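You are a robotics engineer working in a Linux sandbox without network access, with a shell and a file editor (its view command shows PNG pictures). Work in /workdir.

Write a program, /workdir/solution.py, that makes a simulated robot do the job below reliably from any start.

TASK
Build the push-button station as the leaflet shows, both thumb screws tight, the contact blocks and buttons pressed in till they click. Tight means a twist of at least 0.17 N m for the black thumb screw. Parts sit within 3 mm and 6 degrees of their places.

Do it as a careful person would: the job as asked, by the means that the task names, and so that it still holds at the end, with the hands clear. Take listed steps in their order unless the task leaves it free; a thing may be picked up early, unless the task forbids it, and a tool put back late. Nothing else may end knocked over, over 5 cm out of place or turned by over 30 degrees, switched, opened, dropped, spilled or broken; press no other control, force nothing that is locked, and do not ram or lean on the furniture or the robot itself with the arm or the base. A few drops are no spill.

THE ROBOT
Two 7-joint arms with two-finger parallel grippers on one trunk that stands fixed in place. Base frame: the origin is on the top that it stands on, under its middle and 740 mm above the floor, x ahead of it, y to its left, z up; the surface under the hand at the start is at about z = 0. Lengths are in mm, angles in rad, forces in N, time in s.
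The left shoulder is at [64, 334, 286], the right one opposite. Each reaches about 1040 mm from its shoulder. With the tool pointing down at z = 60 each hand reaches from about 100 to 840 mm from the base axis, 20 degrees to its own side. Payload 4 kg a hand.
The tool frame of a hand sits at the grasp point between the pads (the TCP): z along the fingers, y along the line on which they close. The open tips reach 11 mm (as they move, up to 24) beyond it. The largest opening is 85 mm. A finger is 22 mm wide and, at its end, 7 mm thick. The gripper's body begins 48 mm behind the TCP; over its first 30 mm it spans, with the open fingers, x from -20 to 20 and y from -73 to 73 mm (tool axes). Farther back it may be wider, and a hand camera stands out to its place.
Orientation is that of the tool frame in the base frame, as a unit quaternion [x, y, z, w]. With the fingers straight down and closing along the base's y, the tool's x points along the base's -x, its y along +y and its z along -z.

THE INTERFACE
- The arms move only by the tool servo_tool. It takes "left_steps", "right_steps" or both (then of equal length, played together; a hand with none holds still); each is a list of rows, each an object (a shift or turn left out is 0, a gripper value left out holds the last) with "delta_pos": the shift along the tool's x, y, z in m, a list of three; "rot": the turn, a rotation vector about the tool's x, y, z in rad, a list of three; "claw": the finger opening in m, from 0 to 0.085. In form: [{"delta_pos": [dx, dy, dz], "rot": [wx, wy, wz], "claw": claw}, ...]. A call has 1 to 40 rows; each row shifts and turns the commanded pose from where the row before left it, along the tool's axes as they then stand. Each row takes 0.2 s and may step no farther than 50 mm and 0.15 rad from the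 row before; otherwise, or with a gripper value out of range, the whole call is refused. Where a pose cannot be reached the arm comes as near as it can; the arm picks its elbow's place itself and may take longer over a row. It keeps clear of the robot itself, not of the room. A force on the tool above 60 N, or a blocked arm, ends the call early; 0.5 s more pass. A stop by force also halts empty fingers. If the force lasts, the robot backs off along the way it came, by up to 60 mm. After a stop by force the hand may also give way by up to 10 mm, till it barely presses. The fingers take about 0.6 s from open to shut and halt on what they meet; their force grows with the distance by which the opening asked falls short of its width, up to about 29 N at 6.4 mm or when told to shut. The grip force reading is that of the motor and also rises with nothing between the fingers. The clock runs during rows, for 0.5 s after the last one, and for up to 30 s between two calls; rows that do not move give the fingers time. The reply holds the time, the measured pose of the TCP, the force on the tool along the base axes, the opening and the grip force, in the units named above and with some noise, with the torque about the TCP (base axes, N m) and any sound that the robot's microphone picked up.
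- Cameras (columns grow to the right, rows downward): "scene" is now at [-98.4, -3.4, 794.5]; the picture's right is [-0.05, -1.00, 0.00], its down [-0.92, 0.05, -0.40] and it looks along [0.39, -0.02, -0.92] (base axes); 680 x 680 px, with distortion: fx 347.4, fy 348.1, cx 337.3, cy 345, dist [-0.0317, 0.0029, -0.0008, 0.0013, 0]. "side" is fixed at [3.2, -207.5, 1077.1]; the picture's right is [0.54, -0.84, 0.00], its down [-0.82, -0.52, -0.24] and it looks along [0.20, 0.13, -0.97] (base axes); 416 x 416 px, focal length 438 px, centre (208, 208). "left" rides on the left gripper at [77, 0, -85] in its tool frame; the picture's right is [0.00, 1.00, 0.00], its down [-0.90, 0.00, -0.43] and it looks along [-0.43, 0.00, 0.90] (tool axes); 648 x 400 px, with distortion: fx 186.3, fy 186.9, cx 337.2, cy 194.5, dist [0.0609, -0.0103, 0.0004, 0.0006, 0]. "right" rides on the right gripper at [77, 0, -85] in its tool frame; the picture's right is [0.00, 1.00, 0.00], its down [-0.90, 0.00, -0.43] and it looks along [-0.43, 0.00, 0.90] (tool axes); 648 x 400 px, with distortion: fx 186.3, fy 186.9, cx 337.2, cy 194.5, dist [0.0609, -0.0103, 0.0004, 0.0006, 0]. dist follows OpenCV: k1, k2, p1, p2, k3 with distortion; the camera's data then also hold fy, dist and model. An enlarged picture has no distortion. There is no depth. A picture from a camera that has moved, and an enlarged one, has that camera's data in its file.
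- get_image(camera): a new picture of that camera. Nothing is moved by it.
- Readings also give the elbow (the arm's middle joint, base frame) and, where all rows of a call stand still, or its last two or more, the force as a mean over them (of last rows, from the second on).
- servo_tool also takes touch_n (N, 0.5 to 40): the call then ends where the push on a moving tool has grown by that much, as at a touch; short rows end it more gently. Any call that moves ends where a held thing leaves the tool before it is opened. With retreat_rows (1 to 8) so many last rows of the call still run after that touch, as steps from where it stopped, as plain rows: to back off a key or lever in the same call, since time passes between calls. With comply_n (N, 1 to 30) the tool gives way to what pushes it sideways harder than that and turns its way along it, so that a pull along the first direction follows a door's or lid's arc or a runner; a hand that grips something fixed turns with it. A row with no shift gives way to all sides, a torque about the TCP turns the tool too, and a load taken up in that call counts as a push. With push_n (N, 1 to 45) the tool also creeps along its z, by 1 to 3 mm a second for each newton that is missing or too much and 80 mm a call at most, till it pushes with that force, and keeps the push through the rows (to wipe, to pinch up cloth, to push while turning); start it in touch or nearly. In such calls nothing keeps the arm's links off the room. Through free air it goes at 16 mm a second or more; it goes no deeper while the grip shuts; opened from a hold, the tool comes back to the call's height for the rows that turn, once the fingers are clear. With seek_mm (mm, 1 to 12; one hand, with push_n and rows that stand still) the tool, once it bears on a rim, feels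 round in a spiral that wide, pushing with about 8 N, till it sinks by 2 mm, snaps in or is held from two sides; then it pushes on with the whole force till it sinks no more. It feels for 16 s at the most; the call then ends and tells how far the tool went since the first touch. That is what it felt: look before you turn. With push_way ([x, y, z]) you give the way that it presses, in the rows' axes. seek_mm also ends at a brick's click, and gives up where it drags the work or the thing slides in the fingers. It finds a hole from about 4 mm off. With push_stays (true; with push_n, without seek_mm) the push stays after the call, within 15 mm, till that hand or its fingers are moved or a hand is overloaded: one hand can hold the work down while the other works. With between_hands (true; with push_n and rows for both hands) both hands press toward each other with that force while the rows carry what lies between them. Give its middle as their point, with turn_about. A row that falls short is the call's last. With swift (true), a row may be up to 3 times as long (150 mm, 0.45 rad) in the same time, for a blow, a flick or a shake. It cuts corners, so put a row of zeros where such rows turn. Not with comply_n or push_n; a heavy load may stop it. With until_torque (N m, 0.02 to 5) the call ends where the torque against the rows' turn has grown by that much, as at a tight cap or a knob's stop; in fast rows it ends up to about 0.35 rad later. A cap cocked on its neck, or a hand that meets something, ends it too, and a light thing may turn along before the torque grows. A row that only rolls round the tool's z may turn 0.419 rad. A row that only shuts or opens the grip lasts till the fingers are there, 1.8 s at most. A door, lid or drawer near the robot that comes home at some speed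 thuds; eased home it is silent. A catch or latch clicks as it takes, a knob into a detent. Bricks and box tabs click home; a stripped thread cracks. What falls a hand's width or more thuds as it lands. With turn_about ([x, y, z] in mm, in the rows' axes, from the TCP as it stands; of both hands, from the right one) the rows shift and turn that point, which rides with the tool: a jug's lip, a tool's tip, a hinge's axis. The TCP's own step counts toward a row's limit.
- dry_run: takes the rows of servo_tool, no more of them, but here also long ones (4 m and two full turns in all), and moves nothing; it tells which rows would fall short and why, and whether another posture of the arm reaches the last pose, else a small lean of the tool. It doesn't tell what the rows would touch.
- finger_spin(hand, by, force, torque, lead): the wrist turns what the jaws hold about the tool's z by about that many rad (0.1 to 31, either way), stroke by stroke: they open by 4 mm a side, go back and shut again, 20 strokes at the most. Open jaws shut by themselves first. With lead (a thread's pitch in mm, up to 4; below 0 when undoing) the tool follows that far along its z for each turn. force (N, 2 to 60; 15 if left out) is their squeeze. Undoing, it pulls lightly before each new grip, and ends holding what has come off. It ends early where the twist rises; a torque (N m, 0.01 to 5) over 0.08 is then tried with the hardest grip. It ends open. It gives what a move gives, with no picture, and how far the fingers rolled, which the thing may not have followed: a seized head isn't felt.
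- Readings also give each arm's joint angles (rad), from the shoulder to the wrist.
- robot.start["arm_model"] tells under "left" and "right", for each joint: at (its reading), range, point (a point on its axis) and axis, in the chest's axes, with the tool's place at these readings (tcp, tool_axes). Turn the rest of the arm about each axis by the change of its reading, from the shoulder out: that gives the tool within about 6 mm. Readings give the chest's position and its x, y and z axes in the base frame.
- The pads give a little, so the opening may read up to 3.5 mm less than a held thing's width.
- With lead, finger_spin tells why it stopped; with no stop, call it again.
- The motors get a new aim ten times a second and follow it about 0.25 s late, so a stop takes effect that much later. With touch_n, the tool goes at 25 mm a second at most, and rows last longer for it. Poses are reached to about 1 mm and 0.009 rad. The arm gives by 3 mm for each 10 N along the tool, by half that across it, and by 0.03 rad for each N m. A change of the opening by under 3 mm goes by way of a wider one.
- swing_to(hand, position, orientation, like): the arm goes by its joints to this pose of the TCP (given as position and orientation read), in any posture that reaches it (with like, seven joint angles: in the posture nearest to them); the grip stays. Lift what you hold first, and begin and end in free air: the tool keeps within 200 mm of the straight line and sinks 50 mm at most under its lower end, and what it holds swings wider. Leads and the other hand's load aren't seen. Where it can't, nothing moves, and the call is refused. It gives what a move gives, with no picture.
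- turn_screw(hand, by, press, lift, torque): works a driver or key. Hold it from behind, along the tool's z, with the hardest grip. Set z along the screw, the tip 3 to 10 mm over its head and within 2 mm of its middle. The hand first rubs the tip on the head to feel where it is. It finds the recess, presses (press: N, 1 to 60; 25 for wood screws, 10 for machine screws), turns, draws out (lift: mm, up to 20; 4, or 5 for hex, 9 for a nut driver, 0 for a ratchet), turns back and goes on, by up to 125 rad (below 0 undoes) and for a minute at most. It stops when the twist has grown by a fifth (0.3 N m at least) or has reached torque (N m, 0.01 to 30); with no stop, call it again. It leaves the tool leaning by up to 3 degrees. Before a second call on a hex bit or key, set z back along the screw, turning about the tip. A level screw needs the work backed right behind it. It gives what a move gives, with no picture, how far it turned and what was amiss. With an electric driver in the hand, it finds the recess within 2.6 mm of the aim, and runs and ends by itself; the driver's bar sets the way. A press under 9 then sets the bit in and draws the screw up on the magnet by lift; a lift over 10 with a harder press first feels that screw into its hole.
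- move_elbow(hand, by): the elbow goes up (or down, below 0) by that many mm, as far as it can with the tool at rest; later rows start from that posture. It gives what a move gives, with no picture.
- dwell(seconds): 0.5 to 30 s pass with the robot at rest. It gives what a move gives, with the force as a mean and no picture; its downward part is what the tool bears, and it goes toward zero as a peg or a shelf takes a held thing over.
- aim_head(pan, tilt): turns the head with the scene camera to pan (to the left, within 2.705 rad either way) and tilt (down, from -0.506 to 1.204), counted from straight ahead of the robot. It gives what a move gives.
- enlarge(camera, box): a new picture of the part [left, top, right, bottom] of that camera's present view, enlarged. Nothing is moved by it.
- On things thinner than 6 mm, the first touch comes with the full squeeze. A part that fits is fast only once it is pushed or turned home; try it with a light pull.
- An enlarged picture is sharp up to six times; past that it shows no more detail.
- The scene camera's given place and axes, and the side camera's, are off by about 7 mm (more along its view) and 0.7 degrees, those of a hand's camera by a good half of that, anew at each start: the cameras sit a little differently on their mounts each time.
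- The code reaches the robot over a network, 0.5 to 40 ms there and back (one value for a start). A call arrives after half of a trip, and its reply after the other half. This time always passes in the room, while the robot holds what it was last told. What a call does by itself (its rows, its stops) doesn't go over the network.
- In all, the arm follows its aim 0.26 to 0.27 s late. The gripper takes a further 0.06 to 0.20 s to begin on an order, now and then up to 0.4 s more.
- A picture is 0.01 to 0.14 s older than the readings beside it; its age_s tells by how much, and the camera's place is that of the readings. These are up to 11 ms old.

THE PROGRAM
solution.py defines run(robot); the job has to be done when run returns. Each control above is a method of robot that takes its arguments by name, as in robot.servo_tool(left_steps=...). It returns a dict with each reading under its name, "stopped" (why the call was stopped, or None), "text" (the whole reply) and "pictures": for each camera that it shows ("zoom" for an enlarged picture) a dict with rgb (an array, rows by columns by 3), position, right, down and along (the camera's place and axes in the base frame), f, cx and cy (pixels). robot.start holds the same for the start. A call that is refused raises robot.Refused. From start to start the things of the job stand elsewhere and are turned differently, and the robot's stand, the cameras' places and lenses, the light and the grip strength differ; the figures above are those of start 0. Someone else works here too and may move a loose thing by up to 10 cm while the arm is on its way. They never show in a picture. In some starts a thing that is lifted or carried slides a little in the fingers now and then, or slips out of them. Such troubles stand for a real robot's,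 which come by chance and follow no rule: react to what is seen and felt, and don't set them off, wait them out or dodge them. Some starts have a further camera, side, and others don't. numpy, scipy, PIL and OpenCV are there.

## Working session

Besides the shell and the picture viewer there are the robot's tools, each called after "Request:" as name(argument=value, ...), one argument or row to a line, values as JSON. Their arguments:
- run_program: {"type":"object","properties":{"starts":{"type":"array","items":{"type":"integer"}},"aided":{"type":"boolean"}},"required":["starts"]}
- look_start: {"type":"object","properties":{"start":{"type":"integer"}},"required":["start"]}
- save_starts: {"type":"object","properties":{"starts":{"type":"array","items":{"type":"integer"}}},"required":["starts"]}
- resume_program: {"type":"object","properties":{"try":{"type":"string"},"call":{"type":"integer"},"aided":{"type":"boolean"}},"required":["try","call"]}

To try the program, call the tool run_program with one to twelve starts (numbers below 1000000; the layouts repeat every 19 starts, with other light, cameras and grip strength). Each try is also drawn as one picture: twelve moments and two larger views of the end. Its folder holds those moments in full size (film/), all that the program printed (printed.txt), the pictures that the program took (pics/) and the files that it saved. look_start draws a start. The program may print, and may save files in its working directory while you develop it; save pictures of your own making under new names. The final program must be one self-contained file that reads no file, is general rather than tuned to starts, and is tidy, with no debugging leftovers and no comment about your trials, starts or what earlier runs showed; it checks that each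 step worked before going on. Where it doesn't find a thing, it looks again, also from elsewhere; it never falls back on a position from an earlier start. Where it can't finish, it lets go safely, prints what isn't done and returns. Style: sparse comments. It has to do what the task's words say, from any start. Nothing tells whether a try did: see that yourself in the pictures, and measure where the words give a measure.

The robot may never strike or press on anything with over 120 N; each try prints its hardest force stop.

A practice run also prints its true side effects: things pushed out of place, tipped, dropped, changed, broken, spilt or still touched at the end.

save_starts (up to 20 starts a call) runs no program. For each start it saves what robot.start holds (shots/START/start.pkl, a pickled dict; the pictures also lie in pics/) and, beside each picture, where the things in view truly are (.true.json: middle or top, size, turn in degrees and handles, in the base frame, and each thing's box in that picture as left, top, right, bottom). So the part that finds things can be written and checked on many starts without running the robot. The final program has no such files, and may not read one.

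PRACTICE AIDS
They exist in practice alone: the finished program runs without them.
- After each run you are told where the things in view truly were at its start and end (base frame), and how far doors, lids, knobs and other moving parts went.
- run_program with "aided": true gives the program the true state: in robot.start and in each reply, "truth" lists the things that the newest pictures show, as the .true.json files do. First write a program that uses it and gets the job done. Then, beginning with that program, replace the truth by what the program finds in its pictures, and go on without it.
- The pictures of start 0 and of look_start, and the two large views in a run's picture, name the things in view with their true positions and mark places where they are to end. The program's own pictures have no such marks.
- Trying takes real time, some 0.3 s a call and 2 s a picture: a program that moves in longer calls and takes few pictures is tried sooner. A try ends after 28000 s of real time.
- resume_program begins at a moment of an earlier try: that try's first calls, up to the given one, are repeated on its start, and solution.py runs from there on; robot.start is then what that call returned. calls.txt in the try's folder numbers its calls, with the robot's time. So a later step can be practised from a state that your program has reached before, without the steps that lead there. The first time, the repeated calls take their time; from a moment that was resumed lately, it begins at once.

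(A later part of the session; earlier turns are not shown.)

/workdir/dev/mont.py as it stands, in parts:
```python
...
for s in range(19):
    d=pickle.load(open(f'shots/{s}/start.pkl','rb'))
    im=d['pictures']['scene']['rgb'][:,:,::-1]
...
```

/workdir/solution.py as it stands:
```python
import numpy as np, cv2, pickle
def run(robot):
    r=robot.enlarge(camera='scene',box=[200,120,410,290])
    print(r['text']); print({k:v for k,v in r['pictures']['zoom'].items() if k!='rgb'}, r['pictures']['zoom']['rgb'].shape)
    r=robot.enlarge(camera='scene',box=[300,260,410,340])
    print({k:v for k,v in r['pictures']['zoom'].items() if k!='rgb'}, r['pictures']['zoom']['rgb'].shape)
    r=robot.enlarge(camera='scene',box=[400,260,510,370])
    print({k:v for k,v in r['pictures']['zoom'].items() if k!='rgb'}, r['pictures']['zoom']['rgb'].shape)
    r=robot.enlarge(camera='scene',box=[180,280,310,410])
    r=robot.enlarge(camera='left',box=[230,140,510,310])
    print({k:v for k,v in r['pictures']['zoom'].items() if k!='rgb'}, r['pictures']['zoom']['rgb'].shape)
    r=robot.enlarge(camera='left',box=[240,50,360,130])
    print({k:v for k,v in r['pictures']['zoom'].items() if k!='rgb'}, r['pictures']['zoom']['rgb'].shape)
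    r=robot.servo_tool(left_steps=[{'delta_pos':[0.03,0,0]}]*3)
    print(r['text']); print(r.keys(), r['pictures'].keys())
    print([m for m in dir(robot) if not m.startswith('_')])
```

Request:
run_program(
  starts=[0],
)

```text
start 0: the program ran to its end; ended at 1 s after 7 calls; force stops 0; side effects: none; picture: runs/002_start0/film.png
truly, at the start (base frame, mm): station box middle [361.0, -79.0, 25.0], turned 95.0 degrees; station cover middle [156.0, 236.0, 7.0], turned -95.0 degrees; green legend plate middle [254.0, -321.0, 22.0], turned -89.0 degrees; red legend plate middle [255.0, -389.0, 22.0], turned -89.0 degrees; blue legend plate middle [253.0, -253.0, 22.0], turned -89.0 degrees; green contact block middle [220.0, 126.0, 27.0], turned -165.0 degrees; red contact block middle [197.0, -100.0, 17.0], turned 75.0 degrees; green contact block middle [437.0, 70.0, 17.0], turned -1.0 degrees; black thumb screw middle [222.0, 313.0, 26.0], turned 139.0 degrees; black thumb screw middle [233.0, 75.0, 16.0], turned 99.0 degrees; green push button middle [150.0, -216.0, 17.0], turned -134.0 degrees; red push button middle [400.0, -421.0, 35.0], turned -84.0 degrees; blue push button middle [314.0, -373.0, 27.0], turned -135.0 degrees; button station leaflet middle [584.0, 15.0, 133.0], turned -84.0 degrees; button board middle [307.0, -320.0, 16.0], turned -89.0 degrees; contact board middle [319.0, 200.0, 13.0], turned -90.0 degrees
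truly, at the end (base frame, mm): station box middle [361.0, -79.0, 25.0], turned 95.0 degrees; station cover middle [156.0, 236.0, 7.0], turned -95.0 degrees; green legend plate middle [254.0, -321.0, 22.0], turned -89.0 degrees; red legend plate middle [255.0, -389.0, 22.0], turned -89.0 degrees; blue legend plate middle [253.0, -253.0, 22.0], turned -89.0 degrees; green contact block middle [220.0, 126.0, 27.0], turned -165.0 degrees; red contact block middle [197.0, -100.0, 17.0], turned 75.0 degrees; green contact block middle [437.0, 70.0, 17.0], turned -1.0 degrees; black thumb screw middle [222.0, 313.0, 26.0], turned 139.0 degrees; black thumb screw middle [233.0, 75.0, 16.0], turned 99.0 degrees; green push button middle [150.0, -216.0, 17.0], turned -134.0 degrees; red push button middle [400.0, -421.0, 35.0], turned -84.0 degrees; blue push button middle [314.0, -373.0, 27.0], turned -135.0 degrees; button board middle [307.0, -320.0, 16.0], turned -89.0 degrees; button station leaflet middle [584.0, 15.0, 133.0], turned -84.0 degrees; contact board middle [319.0, 200.0, 13.0], turned -90.0 degrees
{'position': array([-98.4,  -3.4, 794.5]), 'right': array([-0.0538, -0.9986,  0.    ]), 'down': array([-0.9172,  0.0494, -0.3953]), 'along': array([ 0.3947, -0.0213, -0.9186]), 'f': 1106.4, 'cx': 446.0, 'cy': 791.1, 'age_s': 0.044} (680, 680, 3)
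{'position': array([-98.4,  -3.4, 794.5]), 'right': array([-0.0538, -0.9986,  0.    ]), 'down': array([-0.9172,  0.0494, -0.3953]), 'along': array([ 0.3947, -0.0213, -0.9186]), 'f': 2141.8, 'cx': 230.8, 'cy': 617.3, 'age_s': 0.041} (680, 680, 3)
{'position': array([-98.4,  -3.4, 794.5]), 'right': array([-0.0538, -0.9985,  0.    ]), 'down': array([-0.9172,  0.0495, -0.3953]), 'along': array([ 0.3947, -0.0213, -0.9186]), 'f': 2125.2, 'cx': -384.0, 'cy': 524.0, 'age_s': 0.038} (680, 680, 3)
{'position': array([383.1,  -8.3, 444.7]), 'right': array([-9.0e-04,  1.0e+00, -1.2e-03]), 'down': array([0.9017, 0.0013, 0.4324]), 'along': array([ 4.324e-01, -7.000e-04, -9.017e-01]), 'f': 445.2, 'cx': 252.0, 'cy': 128.8, 'age_s': 0.025} (398, 648, 3)
{'position': array([383.1,  -8.3, 444.7]), 'right': array([-9.0e-04,  1.0e+00, -1.2e-03]), 'down': array([0.9017, 0.0013, 0.4324]), 'along': array([ 4.324e-01, -8.000e-04, -9.017e-01]), 'f': 966.2, 'cx': 512.4, 'cy': 724.4, 'age_s': 0.045} (398, 648, 3)
time: 1.4
left_position: [371.0, -8.9, 360.3]
left_orientation: [-0.001, 1.0, 0.0, 0.002]
left_ft_force: [-1.2, 0.1, 0.0]
left_torque: [0.01, -0.06, 0.01]
left_width: 85.1
left_grip_force: 0.1
left_joint angles: [0.81, 0.353, -0.026, 1.253, 0.012, 1.534, 2.306]
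left_elbow: [163.9, 230.5, 684.0]
right_position: [345.4, -532.4, 258.8]
right_orientation: [0.0, 1.0, 0.0, 0.0]
right_ft_force: [0.2, 0.4, 0.2]
right_torque: [-0.02, -0.02, -0.03]
right_width: 85.3
right_grip_force: 0.1
right_joint angles: [-0.267, 0.155, 0.41, 1.864, -0.068, 1.136, -2.438]
right_elbow: [123.1, -351.7, 700.3]
left joints allow a turn about the tool's z of: [0.873, -6.109]
chest position: [0.1, 0.2, 286.0]
chest axes: [[1.0, 0.0, 0.0], [0.0, 1.0, 0.0], [0.0, 0.0, 1.0]]
head pan, tilt: [-0.054, 1.164]
dict_keys(['stopped', 'text', 'time', 'left_position', 'left_orientation', 'left_ft_force', 'left_torque', 'left_width', 'left_grip_force', 'left_joint angles', 'left_elbow', 'right_position', 'right_orientation', 'right_ft_force', 'right_torque', 'right_width', 'right_grip_force', 'right_joint angles', 'right_elbow', "left joints allow a turn about the tool's z of", 'chest position', 'chest axes', 'head pan, tilt', 'pictures']) dict_keys([])
['Refused', 'start']
```

```bash
cd /workdir; ls -R runs/002_start0; cat runs/002_start0/calls.txt
```

```text
runs/002_start0:
calls.txt
film
film.png
pics
printed.txt
solution.py

runs/002_start0/film:
00_0s.png
01_0s.png
02_0s.png
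03_0s.png
04_0s.png
05_0s.png
06_1s.png
07_1s.png
08_1s.png
09_1s.png
10_1s.png
11_1s.png

runs/002_start0/pics:
000_left.json
000_left.png
000_right.json
000_right.png
000_scene.json
000_scene.png
000_side.json
000_side.png
001_zoom.json
001_zoom.png
002_zoom.json
002_zoom.png
003_zoom.json
003_zoom.png
004_zoom.json
004_zoom.png
005_zoom.json
005_zoom.png
006_zoom.json
006_zoom.png
1 0.1 s enlarge
2 0.1 s enlarge
3 0.1 s enlarge
4 0.2 s enlarge
5 0.2 s enlarge
6 0.2 s enlarge
7 1.4 s servo_tool
```

View /workdir/runs/002_start0/pics/001_zoom.png

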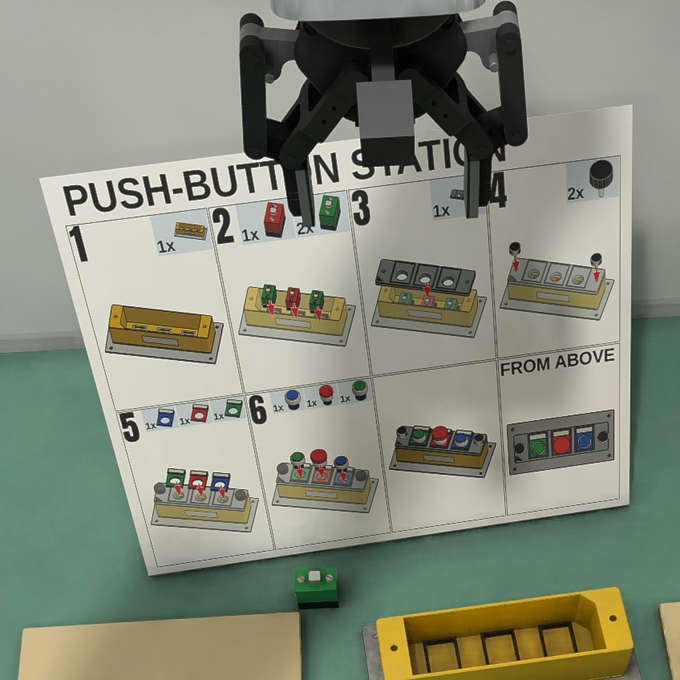

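View /workdir/runs/002_start0/pics/002_zoom.png

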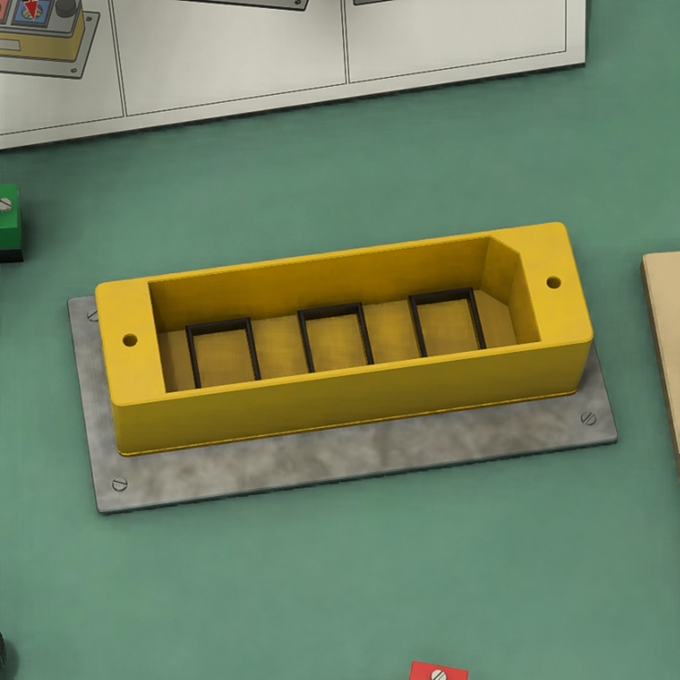

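View /workdir/runs/002_start0/pics/003_zoom.png

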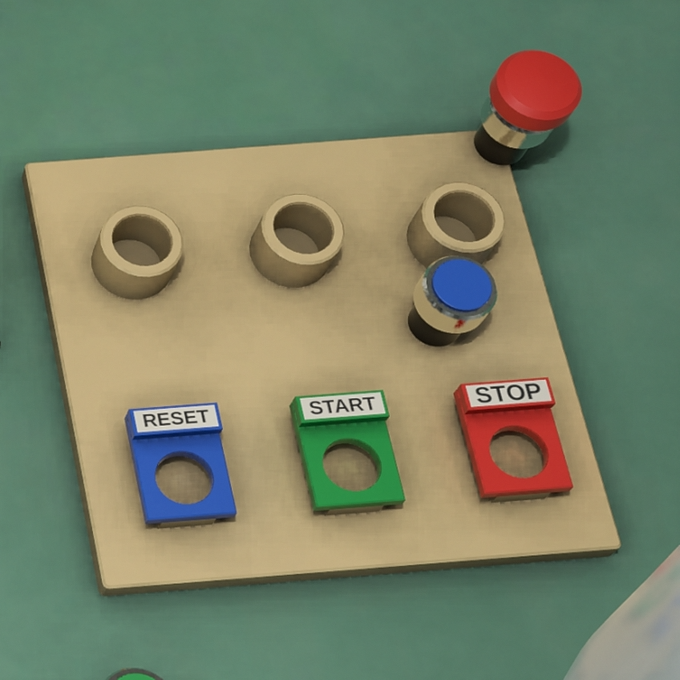

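View /workdir/runs/002_start0/pics/004_zoom.png

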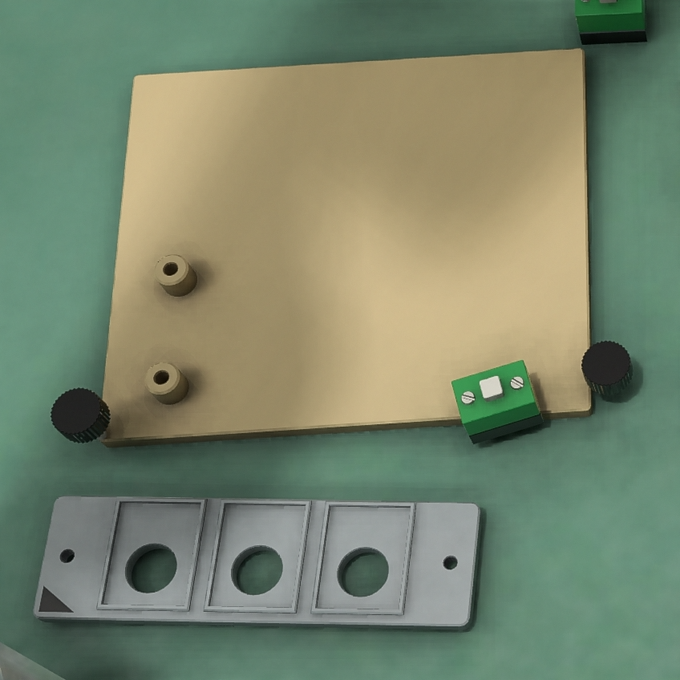

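View /workdir/runs/002_start0/film.png

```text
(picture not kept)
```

```bash
cd /workdir; cat > dev/base0.py <<'E'
import numpy as np, cv2, pickle
from scipy.spatial.transform import Rotation as Rot

def down(yaw):
    # tool pointing down; yaw 0: tool x = -base x
    return Rot.from_euler('z',yaw).as_matrix()@np.diag([-1.,1,-1])

class B:
    def __init__(s,robot):
        s.r=robot; s.last=robot.start
    def pose(s,h):
        return np.array(s.last[h+'_position'],float), Rot.from_quat(s.last[h+'_orientation']).as_matrix()
    def rows(s,p0,R0,p1,R1,step=40,turn=0.14,claw=None):
        rv=Rot.from_matrix(R0.T@R1).as_rotvec()
        n=int(max(1,np.ceil(np.linalg.norm(p1-p0)/step),np.ceil(np.linalg.norm(rv)/turn)))
        out=[];R=R0
        for i in range(n):
            row={'delta_pos':(R.T@(p1-p0)/n/1000).tolist(),'rot':(rv/n).tolist()}
            if claw is not None: row['claw']=claw/1000
            out.append(row); R=R@Rot.from_rotvec(rv/n).as_matrix()
        return out
    def go(s,h,p,R=None,step=40,turn=0.14,claw=None,show=False,**kw):
        p0,R0=s.pose(h)
        if R is None: R=R0
        rows=s.rows(p0,R0,np.array(p,float),R,step,turn,claw)
        for i in range(0,len(rows),40):
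            s.last=s.r.servo_tool(**{h+'_steps':rows[i:i+40]},**kw)
            if s.last['stopped']: print('stopped',s.last['stopped']); break
        if show: s.show(h)
        return s.last
    def show(s,h):
        print(' | '.join(l for l in s.last['text'].split('\n') if not l.startswith(('chest','head','right' if h=='left' else 'left'))))
    def zoom(s,cam,box):
        return s.r.enlarge(camera=cam,box=[int(round(b)) for b in box])['pictures']['zoom']

def proj(c,P):
    d=np.asarray(P,float)-c['position']
    z=d@c['along']; x=d@c['right']/z; y=d@c['down']/z
    if 'dist' in c:
        k1,k2,p1,p2,k3=c['dist']; r2=x*x+y*y; g=1+k1*r2+k2*r2*r2
        x,y=x*g+2*p1*x*y+p2*(r2+2*x*x), y*g+p1*(r2+2*y*y)+2*p2*x*y
    return np.stack([c['f']*x+c['cx'],c.get('fy',c['f'])*y+c['cy']],-1)
E
cat dev/base0.py > solution.py; cat >> solution.py <<'E'
def run(robot):
    b=B(robot)
    T={t['name']:t for t in robot.start['truth']} if isinstance(robot.start['truth'],list) else robot.start['truth']
    print(robot.start['truth'])
    b.go('left',[300,560,330],down(0),show=True)
    b.go('right',[300,-560,330],down(0),show=True)
    c=robot.get_image(camera='scene')['pictures']['scene']
    L=T['button station leaflet']
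    x0,y0,x1,y1=L['box']
    for i in range(2):
        for j in range(2):
            b.zoom('scene',[x0+(x1-x0)*j*.45,y0+(y1-y0)*i*.45,x0+(x1-x0)*(j*.45+.55),y0+(y1-y0)*(i*.45+.55)])
E
```

```text
(no output)
```

Request:
run_program(
  starts=[4],
  aided=true,
)

```text
start 4: the program crashed; ended at 9 s after 3 calls; force stops 0; side effects: none; picture: runs/003_start4/film.png
truly, at the start (base frame, mm): station box middle [304.0, -60.0, 25.0], turned -90.0 degrees; station cover middle [406.0, 142.0, 16.0], turned -94.0 degrees; green legend plate middle [260.0, -307.0, 22.0], turned -90.0 degrees; red legend plate middle [260.0, -375.0, 22.0], turned -90.0 degrees; blue legend plate middle [260.0, -239.0, 22.0], turned -90.0 degrees; green contact block middle [368.0, 303.0, 27.0], turned 164.0 degrees; red contact block middle [338.0, 150.0, 27.0], turned -45.0 degrees; green contact block middle [266.0, 352.0, 17.0], turned 154.0 degrees; black thumb screw middle [313.0, 346.0, 16.0], turned 70.0 degrees; black thumb screw middle [249.0, 269.0, 26.0], turned -174.0 degrees; green push button middle [332.0, -348.0, 27.0], turned 71.0 degrees; red push button middle [294.0, -448.0, 25.0], turned 85.0 degrees; blue push button middle [192.0, -91.0, 17.0], turned 134.0 degrees; button station leaflet middle [587.0, -48.0, 133.0], turned -87.0 degrees; contact board middle [319.0, 200.0, 13.0], turned -90.0 degrees; button board middle [314.0, -308.0, 16.0], turned -90.0 degrees
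truly, at the end (base frame, mm): station box middle [304.0, -60.0, 25.0], turned -90.0 degrees; station cover middle [406.0, 142.0, 16.0], turned -94.0 degrees; green legend plate middle [260.0, -307.0, 22.0], turned -90.0 degrees; red legend plate middle [260.0, -375.0, 22.0], turned -90.0 degrees; blue legend plate middle [260.0, -239.0, 22.0], turned -90.0 degrees; green contact block middle [368.0, 303.0, 27.0], turned 164.0 degrees; red contact block middle [338.0, 150.0, 27.0], turned -45.0 degrees; green contact block middle [266.0, 352.0, 17.0], turned 154.0 degrees; black thumb screw middle [313.0, 346.0, 16.0], turned 70.0 degrees; black thumb screw middle [249.0, 269.0, 26.0], turned -174.0 degrees; green push button middle [332.0, -348.0, 27.0], turned 71.0 degrees; red push button middle [294.0, -448.0, 25.0], turned 85.0 degrees; blue push button middle [192.0, -91.0, 17.0], turned 134.0 degrees; button board middle [314.0, -308.0, 16.0], turned -90.0 degrees
 'size': [22.0, 34.0, 34.0], 'yaw': -45.0, 'tilt': 0, 'foot_top_z': [10.0, 44.0]}, {'name': 'green contact block', 'centre': [266.0, 352.0, 17.0], 'size': [22.0, 34.0, 34.0], 'yaw': 154.0, 'tilt': 0, 'foot_top_z': [0.0, 34.0]}, {'name': 'black thumb screw', 'centre': [313.0, 346.0, 16.0], 'size': [23.0, 23.0, 32.0], 'yaw': 70.0, 'tilt': 0, 'foot_top_z': [0.0, 32.0]}, {'name': 'black thumb screw', 'centre': [249.0, 269.0, 26.0], 'size': [23.0, 23.0, 32.0], 'yaw': -174.0, 'tilt': 0, 'foot_top_z': [10.0, 42.0]}, {'name': 'green push button', 'centre': [332.0, -348.0, 27.0], 'size': [30.0, 30.0, 34.0], 'yaw': 71.0, 'tilt': 0, 'foot_top_z': [10.0, 44.0]}, {'name': 'red push button', 'centre': [294.0, -448.0, 25.0], 'size': [35.0, 35.0, 49.0], 'yaw': 85.0, 'tilt': 0, 'foot_top_z': [0.0, 49.0]}, {'name': 'blue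 push button', 'centre': [192.0, -91.0, 17.0], 'size': [30.0, 30.0, 34.0], 'yaw': 134.0, 'tilt': 0, 'foot_top_z': [0.0, 34.0]}, {'name': 'button station leaflet', 'centre': [587.0, -48.0, 133.0], 'size': [420.0, 193.0, 265.0], 'yaw': -87.0, 'tilt': 0, 'foot_top_z': [0.0, 265.0]}, {'name': 'contact board', 'centre': [319.0, 200.0, 13.0], 'size': [230.0, 200.0, 25.0], 'yaw': -90.0, 'tilt': 0, 'foot_top_z': [0.0, 25.0]}, {'name': 'button board', 'centre': [314.0, -308.0, 16.0], 'size': [210.0, 200.0, 31.0], 'yaw': -90.0, 'tilt': 0, 'foot_top_z': [0.0, 31.0]}]
time: 5.0 | left_position: [302.4, 561.6, 329.5] | left_orientation: [-0.001, 1.0, 0.0, 0.0] | left_ft_force: [-0.6, 0.1, 0.0] | left_torque: [0.02, -0.03, -0.02] | left_width: 85.3 | left_grip_force: 0.1 | left_joint angles: [-1.744, 0.777, -1.906, 1.693, 0.733, 1.714, 2.986] | left_elbow: [-5.6, 614.1, 592.0] | left joints allow a turn about the tool's z of: [0.349, -6.283]
time: 8.7 | right_position: [301.4, -562.8, 330.5] | right_orientation: [0.0, 1.0, 0.002, 0.002] | right_ft_force: [0.0, -0.3, 0.1] | right_torque: [0.03, 0.02, -0.01] | right_width: 85.2 | right_grip_force: 0.1 | right_joint angles: [-1.733, 0.81, -1.939, 1.689, 0.754, 1.745, 2.958] | right_elbow: [0.4, -624.1, 580.2] | right joints allow a turn about the tool's z of: [6.283, -0.349]
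Traceback (most recent call last):
  File "solution.py", line 51, in run
    x0,y0,x1,y1=L['box']
                ~^^^^^^^
KeyError: 'box'
```

```bash
cd /workdir; cat dev/base0.py > solution.py; cat >> solution.py <<'E'
def run(robot):
    b=B(robot)
    T={t['name']:t for t in robot.start['truth']}
    b.go('left',[400,460,330],down(0))
    b.go('right',[400,-460,330],down(0))
    c=robot.get_image(camera='scene')['pictures']['scene']
    L=T['button station leaflet']
    a=np.radians(L['yaw']); u=np.array([np.cos(a),np.sin(a),0]); v=np.array([-np.sin(a),np.cos(a),0])
    C=np.array(L['centre'])
    for i in range(2):
        for j in range(4):
            P=C+u*(-150+100*j)+v*(-90+ (85 if i==0 else 35))+np.array([0,0,35 if i==0 else -70])
            px=proj(c,P)
            b.zoom('scene',[px[0]-40,px[1]-40,px[0]+40,px[1]+40])
E
```

```text
(no output)
```

Request:
run_program(
  starts=[4],
  aided=true,
)

```text
start 4: the program ran to its end; ended at 6 s after 11 calls; force stops 0; side effects: none; picture: runs/004_start4/film.png
truly, at the start (base frame, mm): station box middle [304.0, -60.0, 25.0], turned -90.0 degrees; station cover middle [406.0, 142.0, 16.0], turned -94.0 degrees; green legend plate middle [260.0, -307.0, 22.0], turned -90.0 degrees; red legend plate middle [260.0, -375.0, 22.0], turned -90.0 degrees; blue legend plate middle [260.0, -239.0, 22.0], turned -90.0 degrees; green contact block middle [368.0, 303.0, 27.0], turned 164.0 degrees; red contact block middle [338.0, 150.0, 27.0], turned -45.0 degrees; green contact block middle [266.0, 352.0, 17.0], turned 154.0 degrees; black thumb screw middle [313.0, 346.0, 16.0], turned 70.0 degrees; black thumb screw middle [249.0, 269.0, 26.0], turned -174.0 degrees; green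 push button middle [332.0, -348.0, 27.0], turned 71.0 degrees; red push button middle [294.0, -448.0, 25.0], turned 85.0 degrees; blue push button middle [192.0, -91.0, 17.0], turned 134.0 degrees; button station leaflet middle [587.0, -48.0, 133.0], turned -87.0 degrees; contact board middle [319.0, 200.0, 13.0], turned -90.0 degrees; button board middle [314.0, -308.0, 16.0], turned -90.0 degrees
truly, at the end (base frame, mm): station box middle [304.0, -60.0, 25.0], turned -90.0 degrees; station cover middle [406.0, 142.0, 16.0], turned -94.0 degrees; green legend plate middle [260.0, -307.0, 22.0], turned -90.0 degrees; red legend plate middle [260.0, -375.0, 22.0], turned -90.0 degrees; blue legend plate middle [260.0, -239.0, 22.0], turned -90.0 degrees; green contact block middle [368.0, 303.0, 27.0], turned 164.0 degrees; red contact block middle [338.0, 150.0, 27.0], turned -45.0 degrees; green contact block middle [266.0, 352.0, 17.0], turned 154.0 degrees; black thumb screw middle [313.0, 346.0, 16.0], turned 70.0 degrees; black thumb screw middle [249.0, 269.0, 26.0], turned -174.0 degrees; green push button middle [332.0, -348.0, 27.0], turned 71.0 degrees; red push button middle [294.0, -448.0, 25.0], turned 85.0 degrees; blue push button middle [192.0, -91.0, 17.0], turned 134.0 degrees; button board middle [314.0, -308.0, 16.0], turned -90.0 degrees; contact board middle [319.0, 200.0, 13.0], turned -90.0 degrees
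```

```bash
cd /workdir; cat > dev/tile.py <<'E'
import sys,cv2,numpy as np
# tile.py out cols scale files...
out,cols,sc=sys.argv[1],int(sys.argv[2]),float(sys.argv[3])
ims=[cv2.imread(f) for f in sys.argv[4:]]
ims=[cv2.resize(i,None,fx=sc,fy=sc,interpolation=cv2.INTER_AREA if sc<1 else cv2.INTER_CUBIC) for i in ims]
H=max(i.shape[0] for i in ims);W=max(i.shape[1] for i in ims)
o=[]
for f,i in zip(sys.argv[4:],ims):
    c=np.zeros((H,W,3),np.uint8);c[:i.shape[0],:i.shape[1]]=i
    p=f.split('/')
    cv2.putText(c,(p[-3].split('_')[-1]+' ' if len(p)>2 else '')+p[-1][:-4],(3,12),0,0.4,(0,255,255),1);o.append(c)
while len(o)%cols:o.append(np.zeros((H,W,3),np.uint8))
cv2.imwrite(out,np.vstack([np.hstack(o[i:i+cols]) for i in range(0,len(o),cols)]))
E
python3 dev/tile.py v/a.png 4 0.72 runs/004_start4/pics/*zoom.png
```

```text
(no output)
```

View /workdir/v/a.png

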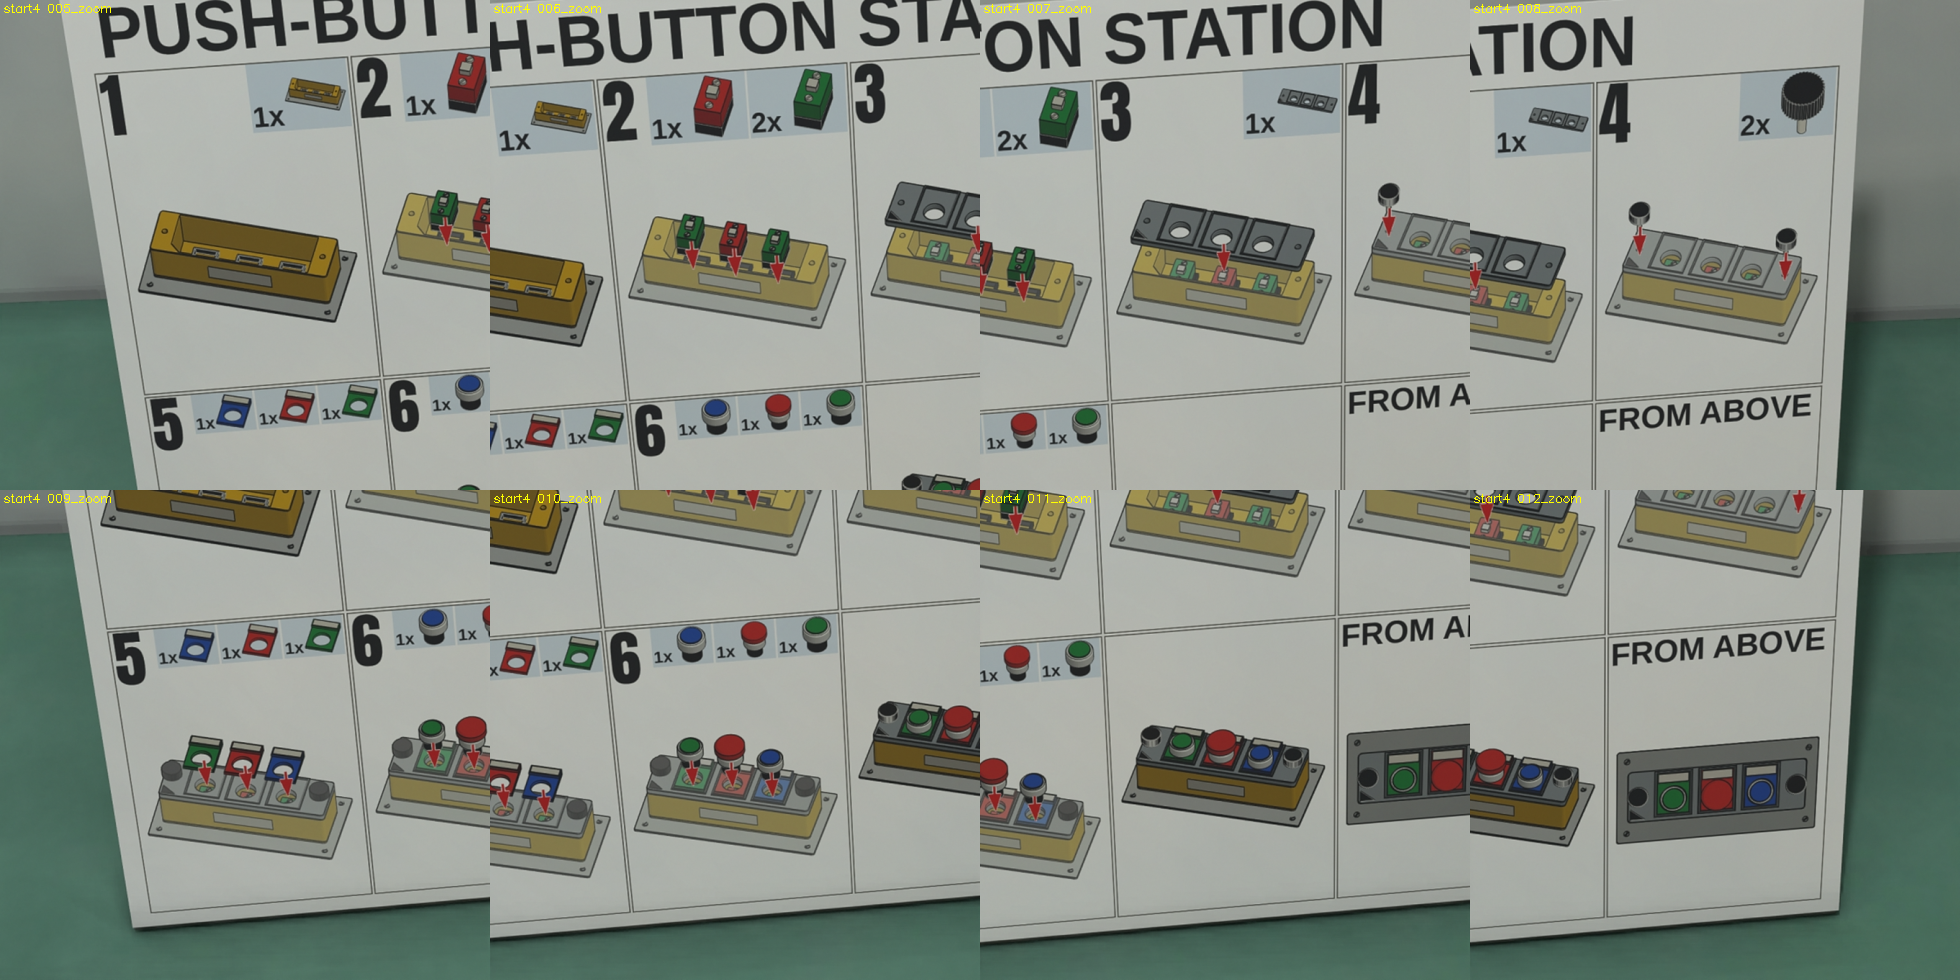

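Request:
save_starts(
  starts=[19,20,21,100,101,102,1003,1004,1005,5006,5007,5008,77777,123456,999999,34,47,56,35,29],
)

```text
shots/19: start.pkl, pics/000_scene.true.json, pics/000_right.true.json, pics/000_left.true.json, pics/000_side.true.json
shots/20: start.pkl, pics/000_scene.true.json, pics/000_right.true.json, pics/000_left.true.json, pics/000_side.true.json
shots/21: start.pkl, pics/000_scene.true.json, pics/000_right.true.json, pics/000_left.true.json, pics/000_side.true.json
shots/100: start.pkl, pics/000_scene.true.json, pics/000_right.true.json, pics/000_left.true.json, pics/000_side.true.json
shots/101: start.pkl, pics/000_scene.true.json, pics/000_right.true.json, pics/000_left.true.json, pics/000_side.true.json
shots/102: start.pkl, pics/000_scene.true.json, pics/000_right.true.json, pics/000_left.true.json, pics/000_side.true.json
shots/1003: start.pkl, pics/000_scene.true.json, pics/000_right.true.json, pics/000_left.true.json, pics/000_side.true.json
shots/1004: start.pkl, pics/000_scene.true.json, pics/000_right.true.json, pics/000_left.true.json, pics/000_side.true.json
shots/1005: start.pkl, pics/000_scene.true.json, pics/000_right.true.json, pics/000_left.true.json, pics/000_side.true.json
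shots/5006: start.pkl, pics/000_scene.true.json, pics/000_right.true.json, pics/000_left.true.json, pics/000_side.true.json
shots/5007: start.pkl, pics/000_scene.true.json, pics/000_right.true.json, pics/000_left.true.json, pics/000_side.true.json
shots/5008: start.pkl, pics/000_scene.true.json, pics/000_right.true.json, pics/000_left.true.json, pics/000_side.true.json
shots/77777: start.pkl, pics/000_scene.true.json, pics/000_right.true.json, pics/000_left.true.json, pics/000_side.true.json
shots/123456: start.pkl, pics/000_scene.true.json, pics/000_right.true.json, pics/000_left.true.json, pics/000_side.true.json
shots/999999: start.pkl, pics/000_scene.true.json, pics/000_right.true.json, pics/000_left.true.json, pics/000_side.true.json
shots/34: start.pkl, pics/000_scene.true.json, pics/000_right.true.json, pics/000_left.true.json, pics/000_side.true.json
shots/47: start.pkl, pics/000_scene.true.json, pics/000_right.true.json, pics/000_left.true.json, pics/000_side.true.json
shots/56: start.pkl, pics/000_scene.true.json, pics/000_right.true.json, pics/000_left.true.json, pics/000_side.true.json
shots/35: start.pkl, pics/000_scene.true.json, pics/000_right.true.json, pics/000_left.true.json, pics/000_side.true.json
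shots/29: start.pkl, pics/000_scene.true.json, pics/000_right.true.json, pics/000_left.true.json, pics/000_side.true.json
```

```bash
cd /workdir; cat > dev/leaf.py <<'E'
import pickle, numpy as np, cv2, json,os,sys
sys.path.insert(0,'dev')
from base0 import *
ims=[]
for s in sorted(map(int,os.listdir('shots'))):
    d=pickle.load(open(f'shots/{s}/start.pkl','rb'))
    c=d['pictures']['scene']
    T={t['name']:t for t in json.load(open(f'shots/{s}/pics/000_scene.true.json'))['things']}
    L=T['button station leaflet']
    a=np.radians(L['yaw']); u=np.array([np.cos(a),np.sin(a),0]); v=np.array([-np.sin(a),np.cos(a),0])
    P=np.array(L['centre'])+u*100+v*(-55)+np.array([0,0,-70])
    x,y=proj(c,P).astype(int)
    im=cv2.resize(c['rgb'][y-22:y+18,x-45:x+45,::-1],None,fx=3.5,fy=3.5,interpolation=cv2.INTER_CUBIC)
    cv2.putText(im,str(s),(5,20),0,0.6,(0,0,255),2)
    ims.append(im)
    if s>18: print(s,s%19,list(d['pictures']),T['station box']['centre'],T['station box']['yaw'],T['red contact block']['centre'] if 'red contact block' in T else None,c['f'],d['pictures']['left']['f'],d['left_position'])
while len(ims)%5: ims.append(np.zeros_like(ims[0]))
cv2.imwrite('v/a.png',np.vstack([np.hstack(ims[i:i+5]) for i in range(0,len(ims),5)]))
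E
python3 dev/leaf.py
```

```text
19 0 ['scene', 'right', 'left', 'side'] [361.0, -79.0, 25.0] 95.0 [197.0, -100.0, 17.0] 292.6 186.3 [459.0, -32.2, 361.1]
20 1 ['scene', 'right', 'left', 'side'] [290.0, -27.0, 25.0] -9.0 [177.0, -171.0, 17.0] 363.4 186.3 [543.5, -8.9, 280.4]
21 2 ['scene', 'right', 'left', 'side'] [250.0, -20.0, 25.0] -26.0 [243.0, 315.0, 27.0] 293.4 186.3 [448.6, 100.9, 263.7]
29 10 ['scene', 'right', 'left', 'side'] [304.0, -60.0, 25.0] -90.0 [287.0, 309.0, 27.0] 317.9 186.3 [451.2, 88.8, 315.5]
34 15 ['scene', 'right', 'left', 'side'] [303.0, 20.0, 25.0] 1.0 [231.0, 255.0, 27.0] 367.6 186.3 [440.2, 132.7, 255.2]
35 16 ['scene', 'right', 'left', 'side'] [233.0, 91.0, 25.0] -83.0 [340.0, 111.0, 17.0] 349.2 186.3 [442.8, 315.3, 328.3]
47 9 ['scene', 'right', 'left', 'side'] [297.0, 8.0, 25.0] -88.0 [198.0, 408.0, 17.0] 280.3 186.3 [468.6, 275.3, 251.9]
56 18 ['scene', 'right', 'left', 'side'] [291.0, 27.0, 25.0] -25.0 [165.0, -104.0, 17.0] 357.3 186.3 [438.8, 137.3, 322.6]
100 5 ['scene', 'right', 'left', 'side'] [341.0, 45.0, 25.0] -74.0 [255.0, 366.0, 27.0] 283.8 186.3 [428.2, 167.6, 294.4]
101 6 ['scene', 'right', 'left', 'side'] [311.0, -11.0, 25.0] -92.0 [211.0, 96.0, 17.0] 339.3 186.3 [543.4, -1.1, 283.6]
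102 7 ['scene', 'right', 'left', 'side'] [297.0, -8.0, 25.0] -90.0 [205.0, 15.0, 17.0] 300.7 186.3 [444.1, 118.7, 305.8]
1003 15 ['scene', 'right', 'left', 'side'] [303.0, 20.0, 25.0] 1.0 [231.0, 255.0, 27.0] 294.5 186.3 [426.1, 172.7, 278.1]
1004 16 ['scene', 'right', 'left', 'side'] [233.0, 91.0, 25.0] -83.0 [340.0, 111.0, 17.0] 345.9 186.3 [440.8, 318.4, 287.5]
1005 17 ['scene', 'right', 'left', 'side'] [265.0, -104.0, 25.0] 99.0 [123.0, -239.0, 17.0] 324.4 186.3 [369.2, -71.3, 353.6]
5006 9 ['scene', 'right', 'left', 'side'] [297.0, 8.0, 25.0] -88.0 [198.0, 408.0, 17.0] 281.8 186.3 [463.0, 284.3, 284.7]
5007 10 ['scene', 'right', 'left', 'side'] [304.0, -60.0, 25.0] -90.0 [287.0, 309.0, 27.0] 360.3 186.3 [427.8, 168.8, 353.0]
5008 11 ['scene', 'right', 'left', 'side'] [304.0, -10.0, 25.0] -90.0 [202.0, 294.0, 22.0] 301.3 186.3 [473.0, 267.5, 321.2]
77777 10 ['scene', 'right', 'left', 'side'] [304.0, -60.0, 25.0] -90.0 [287.0, 309.0, 27.0] 335.6 186.3 [361.1, 105.7, 346.7]
123456 13 ['scene', 'right', 'left', 'side'] [258.0, -5.0, 25.0] -87.0 [220.0, 229.0, 27.0] 350.6 186.3 [540.9, 51.4, 282.3]
999999 10 ['scene', 'right', 'left', 'side'] [304.0, -60.0, 25.0] -90.0 [287.0, 309.0, 27.0] 361.0 186.3 [369.2, 72.1, 351.5]
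```

View /workdir/v/a.png

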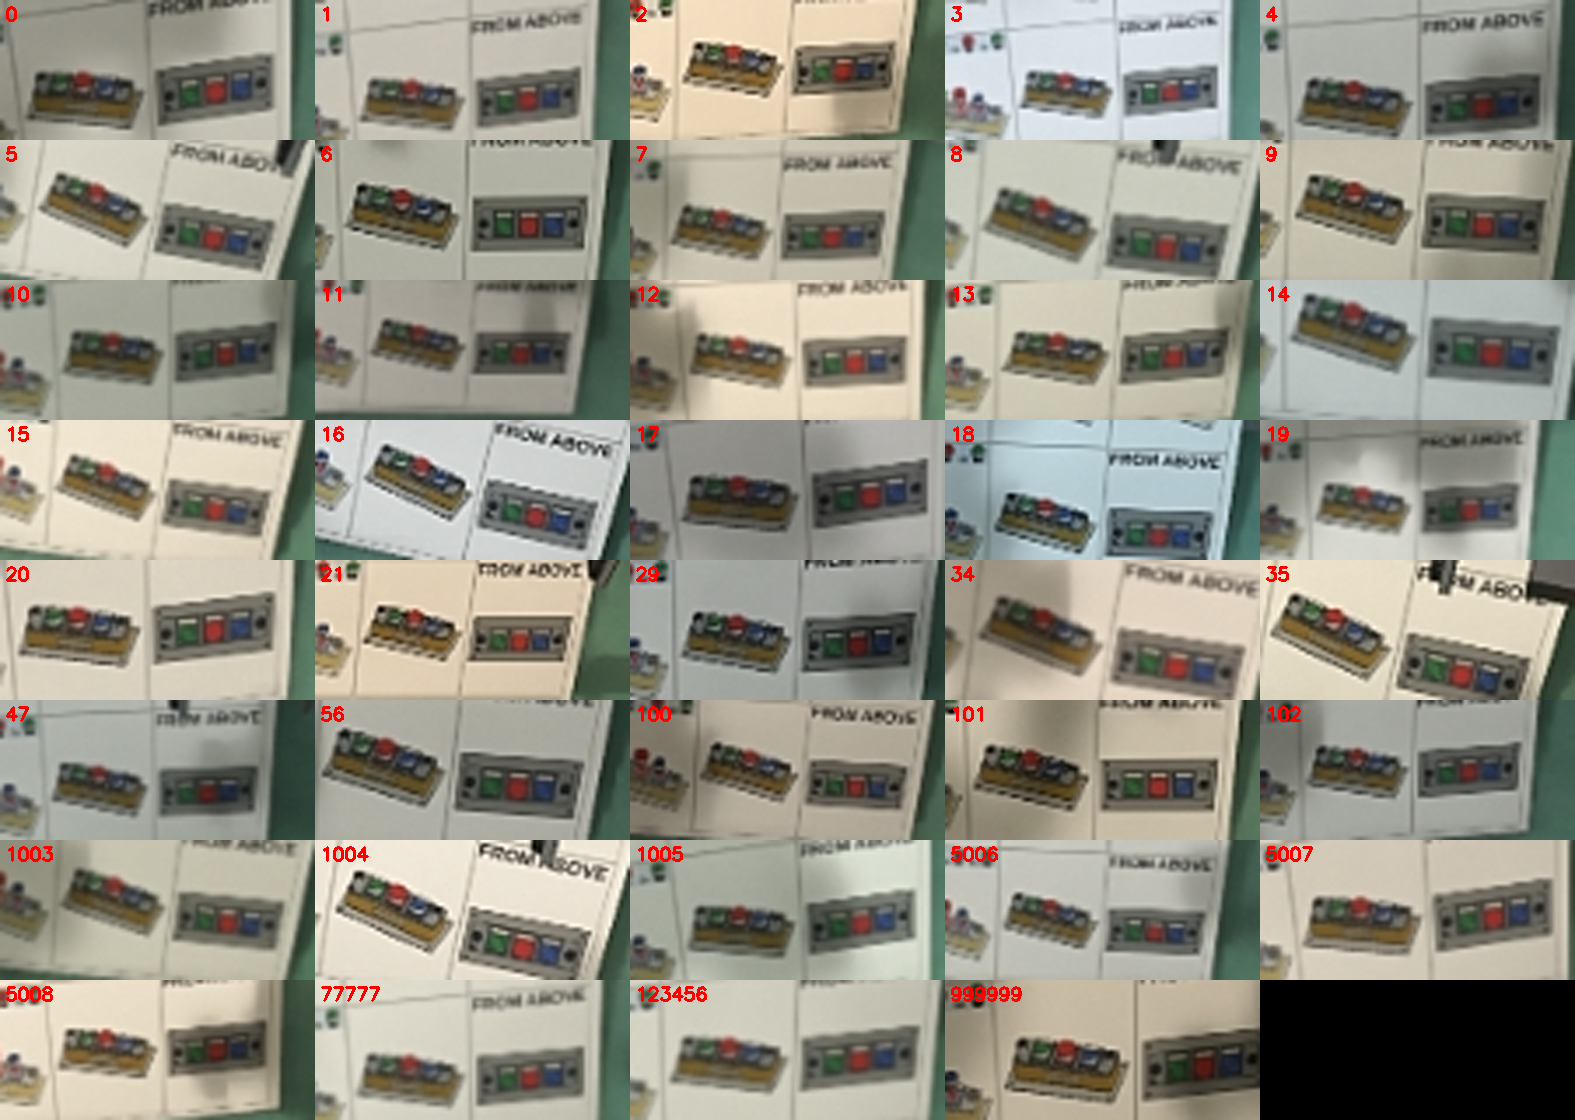

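```bash
cd /workdir; cat dev/base0.py > solution.py; cat >> solution.py <<'E'
CAM=np.array([77.,0,-85])
def camof(b,h):
    p,R=b.pose(h)
    return dict(position=p+R@CAM,right=R@np.array([0,1.,0]),down=R@np.array([-.902,0,-.432]),along=R@np.array([-.432,0,.902]),f=186.3,fy=186.9,cx=337.2,cy=194.5,dist=[0.0609, -0.0103, 0.0004, 0.0006, 0])
def shot(b,h,P,rad):
    c=camof(b,h); P=np.array(P,float); px=proj(c,P); z=(P-c['position'])@c['along']
    r=max(33,186*rad/z)
    return b.zoom(h,[max(0,px[0]-r*1.62),max(0,px[1]-r),min(648,px[0]+r*1.62),min(400,px[1]+r)])
def view(b,h,P,yaw,ahead,height,rad):
    R=down(yaw); P=np.array(P,float)
    p=P+R@np.array([ahead-77,0,0])+np.array([0,0,height-85])
    b.go(h,p,R); b.show(h)
    return shot(b,h,P,rad)
def run(robot):
    b=B(robot)
    T={t['name']:t for t in robot.start['truth']}
    b.go('right',[400,-460,330],down(0))
    print(robot.dry_run(left_steps=[{'rot':[0,0,3.0]}])['text'])
    print(robot.dry_run(left_steps=[{'rot':[0,0,-3.0]}]))
    bx=np.array([304,-60,50.])
    b.go('left',[300,0,300],down(0))
    for yaw in (0,np.pi/2,np.pi-.01):
        view(b,'left',bx,yaw,0,150,70)
        if yaw!=np.pi/2:
            for dy in (-60,0,60): shot(b,'left',bx+[0,dy,0],30)
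        view(b,'left',bx,yaw,90,130,70)
    for n,rad in (('station cover',68),('red contact block',28),('blue push button',28)):
        P=T[n]['centre']
        view(b,'left',P,np.pi/2 if n!='station cover' else 0,0,160,rad)
        view(b,'left',P,np.pi/2 if n!='station cover' else 0,140,140,rad)
    view(b,'left',[313,346,16],np.pi/2,170,140,25)
    robot.get_image(camera='left')
    b.go('left',[300,300,300],down(0))
    for n,rad in (('green legend plate',32),('red push button',32)):
        P=T[n]['centre']
        view(b,'right',P,-.2,0,160,rad)
        view(b,'right',P,-.2,150,140,rad)
        view(b,'right',P,-np.pi/2,150,140,rad)
E
```

```text
(no output)
```

Request:
run_program(
  starts=[4],
  aided=true,
)

```text
start 4: the program ran to its end; ended at 59 s after 50 calls; force stops 0; side effects: pressed on wallx- with the arm or base; picture: runs/006_start4/film.png
truly, at the start (base frame, mm): station box middle [304.0, -60.0, 25.0], turned -90.0 degrees; station cover middle [406.0, 142.0, 16.0], turned -94.0 degrees; green legend plate middle [260.0, -307.0, 22.0], turned -90.0 degrees; red legend plate middle [260.0, -375.0, 22.0], turned -90.0 degrees; blue legend plate middle [260.0, -239.0, 22.0], turned -90.0 degrees; green contact block middle [368.0, 303.0, 27.0], turned 164.0 degrees; red contact block middle [338.0, 150.0, 27.0], turned -45.0 degrees; green contact block middle [266.0, 352.0, 17.0], turned 154.0 degrees; black thumb screw middle [313.0, 346.0, 16.0], turned 70.0 degrees; black thumb screw middle [249.0, 269.0, 26.0], turned -174.0 degrees; green push button middle [332.0, -348.0, 27.0], turned 71.0 degrees; red push button middle [294.0, -448.0, 25.0], turned 85.0 degrees; blue push button middle [192.0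, -91.0, 17.0], turned 134.0 degrees; button station leaflet middle [587.0, -48.0, 133.0], turned -87.0 degrees; contact board middle [319.0, 200.0, 13.0], turned -90.0 degrees; button board middle [314.0, -308.0, 16.0], turned -90.0 degrees
truly, at the end (base frame, mm): station box middle [304.0, -60.0, 25.0], turned -90.0 degrees; station cover middle [406.0, 142.0, 16.0], turned -94.0 degrees; green legend plate middle [260.0, -307.0, 22.0], turned -90.0 degrees; red legend plate middle [260.0, -375.0, 22.0], turned -90.0 degrees; blue legend plate middle [260.0, -239.0, 22.0], turned -90.0 degrees; green contact block middle [368.0, 303.0, 27.0], turned 164.0 degrees; red contact block middle [338.0, 150.0, 27.0], turned -45.0 degrees; green contact block middle [266.0, 352.0, 17.0], turned 154.0 degrees; black thumb screw middle [313.0, 346.0, 16.0], turned 70.0 degrees; black thumb screw middle [249.0, 269.0, 26.0], turned -174.0 degrees; green push button middle [332.0, -348.0, 27.0], turned 71.0 degrees; red push button middle [294.0, -448.0, 25.0], turned 85.0 degrees; blue push button middle [192.0, -91.0, 17.0], turned 134.0 degrees; button board middle [314.0, -308.0, 16.0], turned -90.0 degrees; contact board middle [319.0, 200.0, 13.0], turned -90.0 degrees; button station leaflet middle [587.0, -48.0, 133.0], turned -87.0 degrees
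 0.708, -0.002, 0.001] | right_ft_force: [-0.7, -0.2, -1.0] | right_torque: [-0.02, -0.04, -0.03] | right_width: 85.2 | right_grip_force: 0.1 | right_joint angles: [-0.419, 0.674, -1.236, 2.506, 1.1, 0.726, -0.136] | right_elbow: [292.7, -444.6, 619.8] | right joints allow a turn about the tool's z of: [4.189, -3.84]
stopped stopped in row 10 (right hand): the arm was blocked (upper arm on something outside); the commanded pose is now the measured one
time: 53.9 | right_position: [361.2, -446.4, 96.4] | right_orientation: [0.157, 0.988, 0.001, 0.001] | right_ft_force: [-0.6, -0.3, -1.4] | right_torque: [0.05, 0.01, 0.02] | right_width: 85.2 | right_grip_force: 0.1 | right_joint angles: [-1.237, 1.058, -1.531, 2.18, 1.157, 1.253, 1.96] | right_elbow: [167.4, -677.2, 500.6] | right joints allow a turn about the tool's z of: [6.283, -1.222] | the right upper arm leant on something, up to 224 N | hardest press of base, trunk or arm so far: 223 N | stops so far: 1 | stopped in row 10 (right hand): the arm was blocked (upper arm on something outside); the commanded pose is now the measured one
stopped stopped in row 4 (right hand): the arm was blocked (upper arm on something outside); the commanded pose is now the measured one
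time: 56.0 | right_position: [288.3, -438.3, 85.3] | right_orientation: [0.124, 0.992, 0.003, 0.001] | right_ft_force: [0.3, 0.4, -0.4] | right_torque: [-0.02, 0.01, 0.02] | right_width: 85.2 | right_grip_force: 0.0 | right_joint angles: [-1.367, 0.993, -1.543, 2.4, 1.169, 1.133, 1.957] | right_elbow: [121.7, -677.0, 521.0] | right hand out of reach, approached as far as the arm can: row 4 (row 4: joint 4 at its end (1 is at the shoulder); short by 19.0 mm and 0.017 rad) | right joints allow a turn about the tool's z of: [6.283, -1.396] | the right upper arm leant on something, up to 29 N | hardest press of base, trunk or arm so far: 223 N | stops so far: 2 | stopped in row 4 (right hand): the arm was blocked (upper arm on something outside); the commanded pose is now the measured one
time: 58.6 | right_position: [294.6, -375.1, 80.0] | right_orientation: [0.706, 0.708, -0.001, 0.0] | right_ft_force: [0.4, 0.1, -0.2] | right_torque: [-0.01, -0.02, -0.04] | right_width: 85.2 | right_grip_force: 0.0 | right_joint angles: [-1.056, 0.698, -1.248, 2.447, 1.07, 0.77, 0.55] | right_elbow: [182.1, -562.0, 613.1] | right joints allow a turn about the tool's z of: [6.283, -3.142] | hardest press of base, trunk or arm so far: 223 N | stops so far: 2
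```

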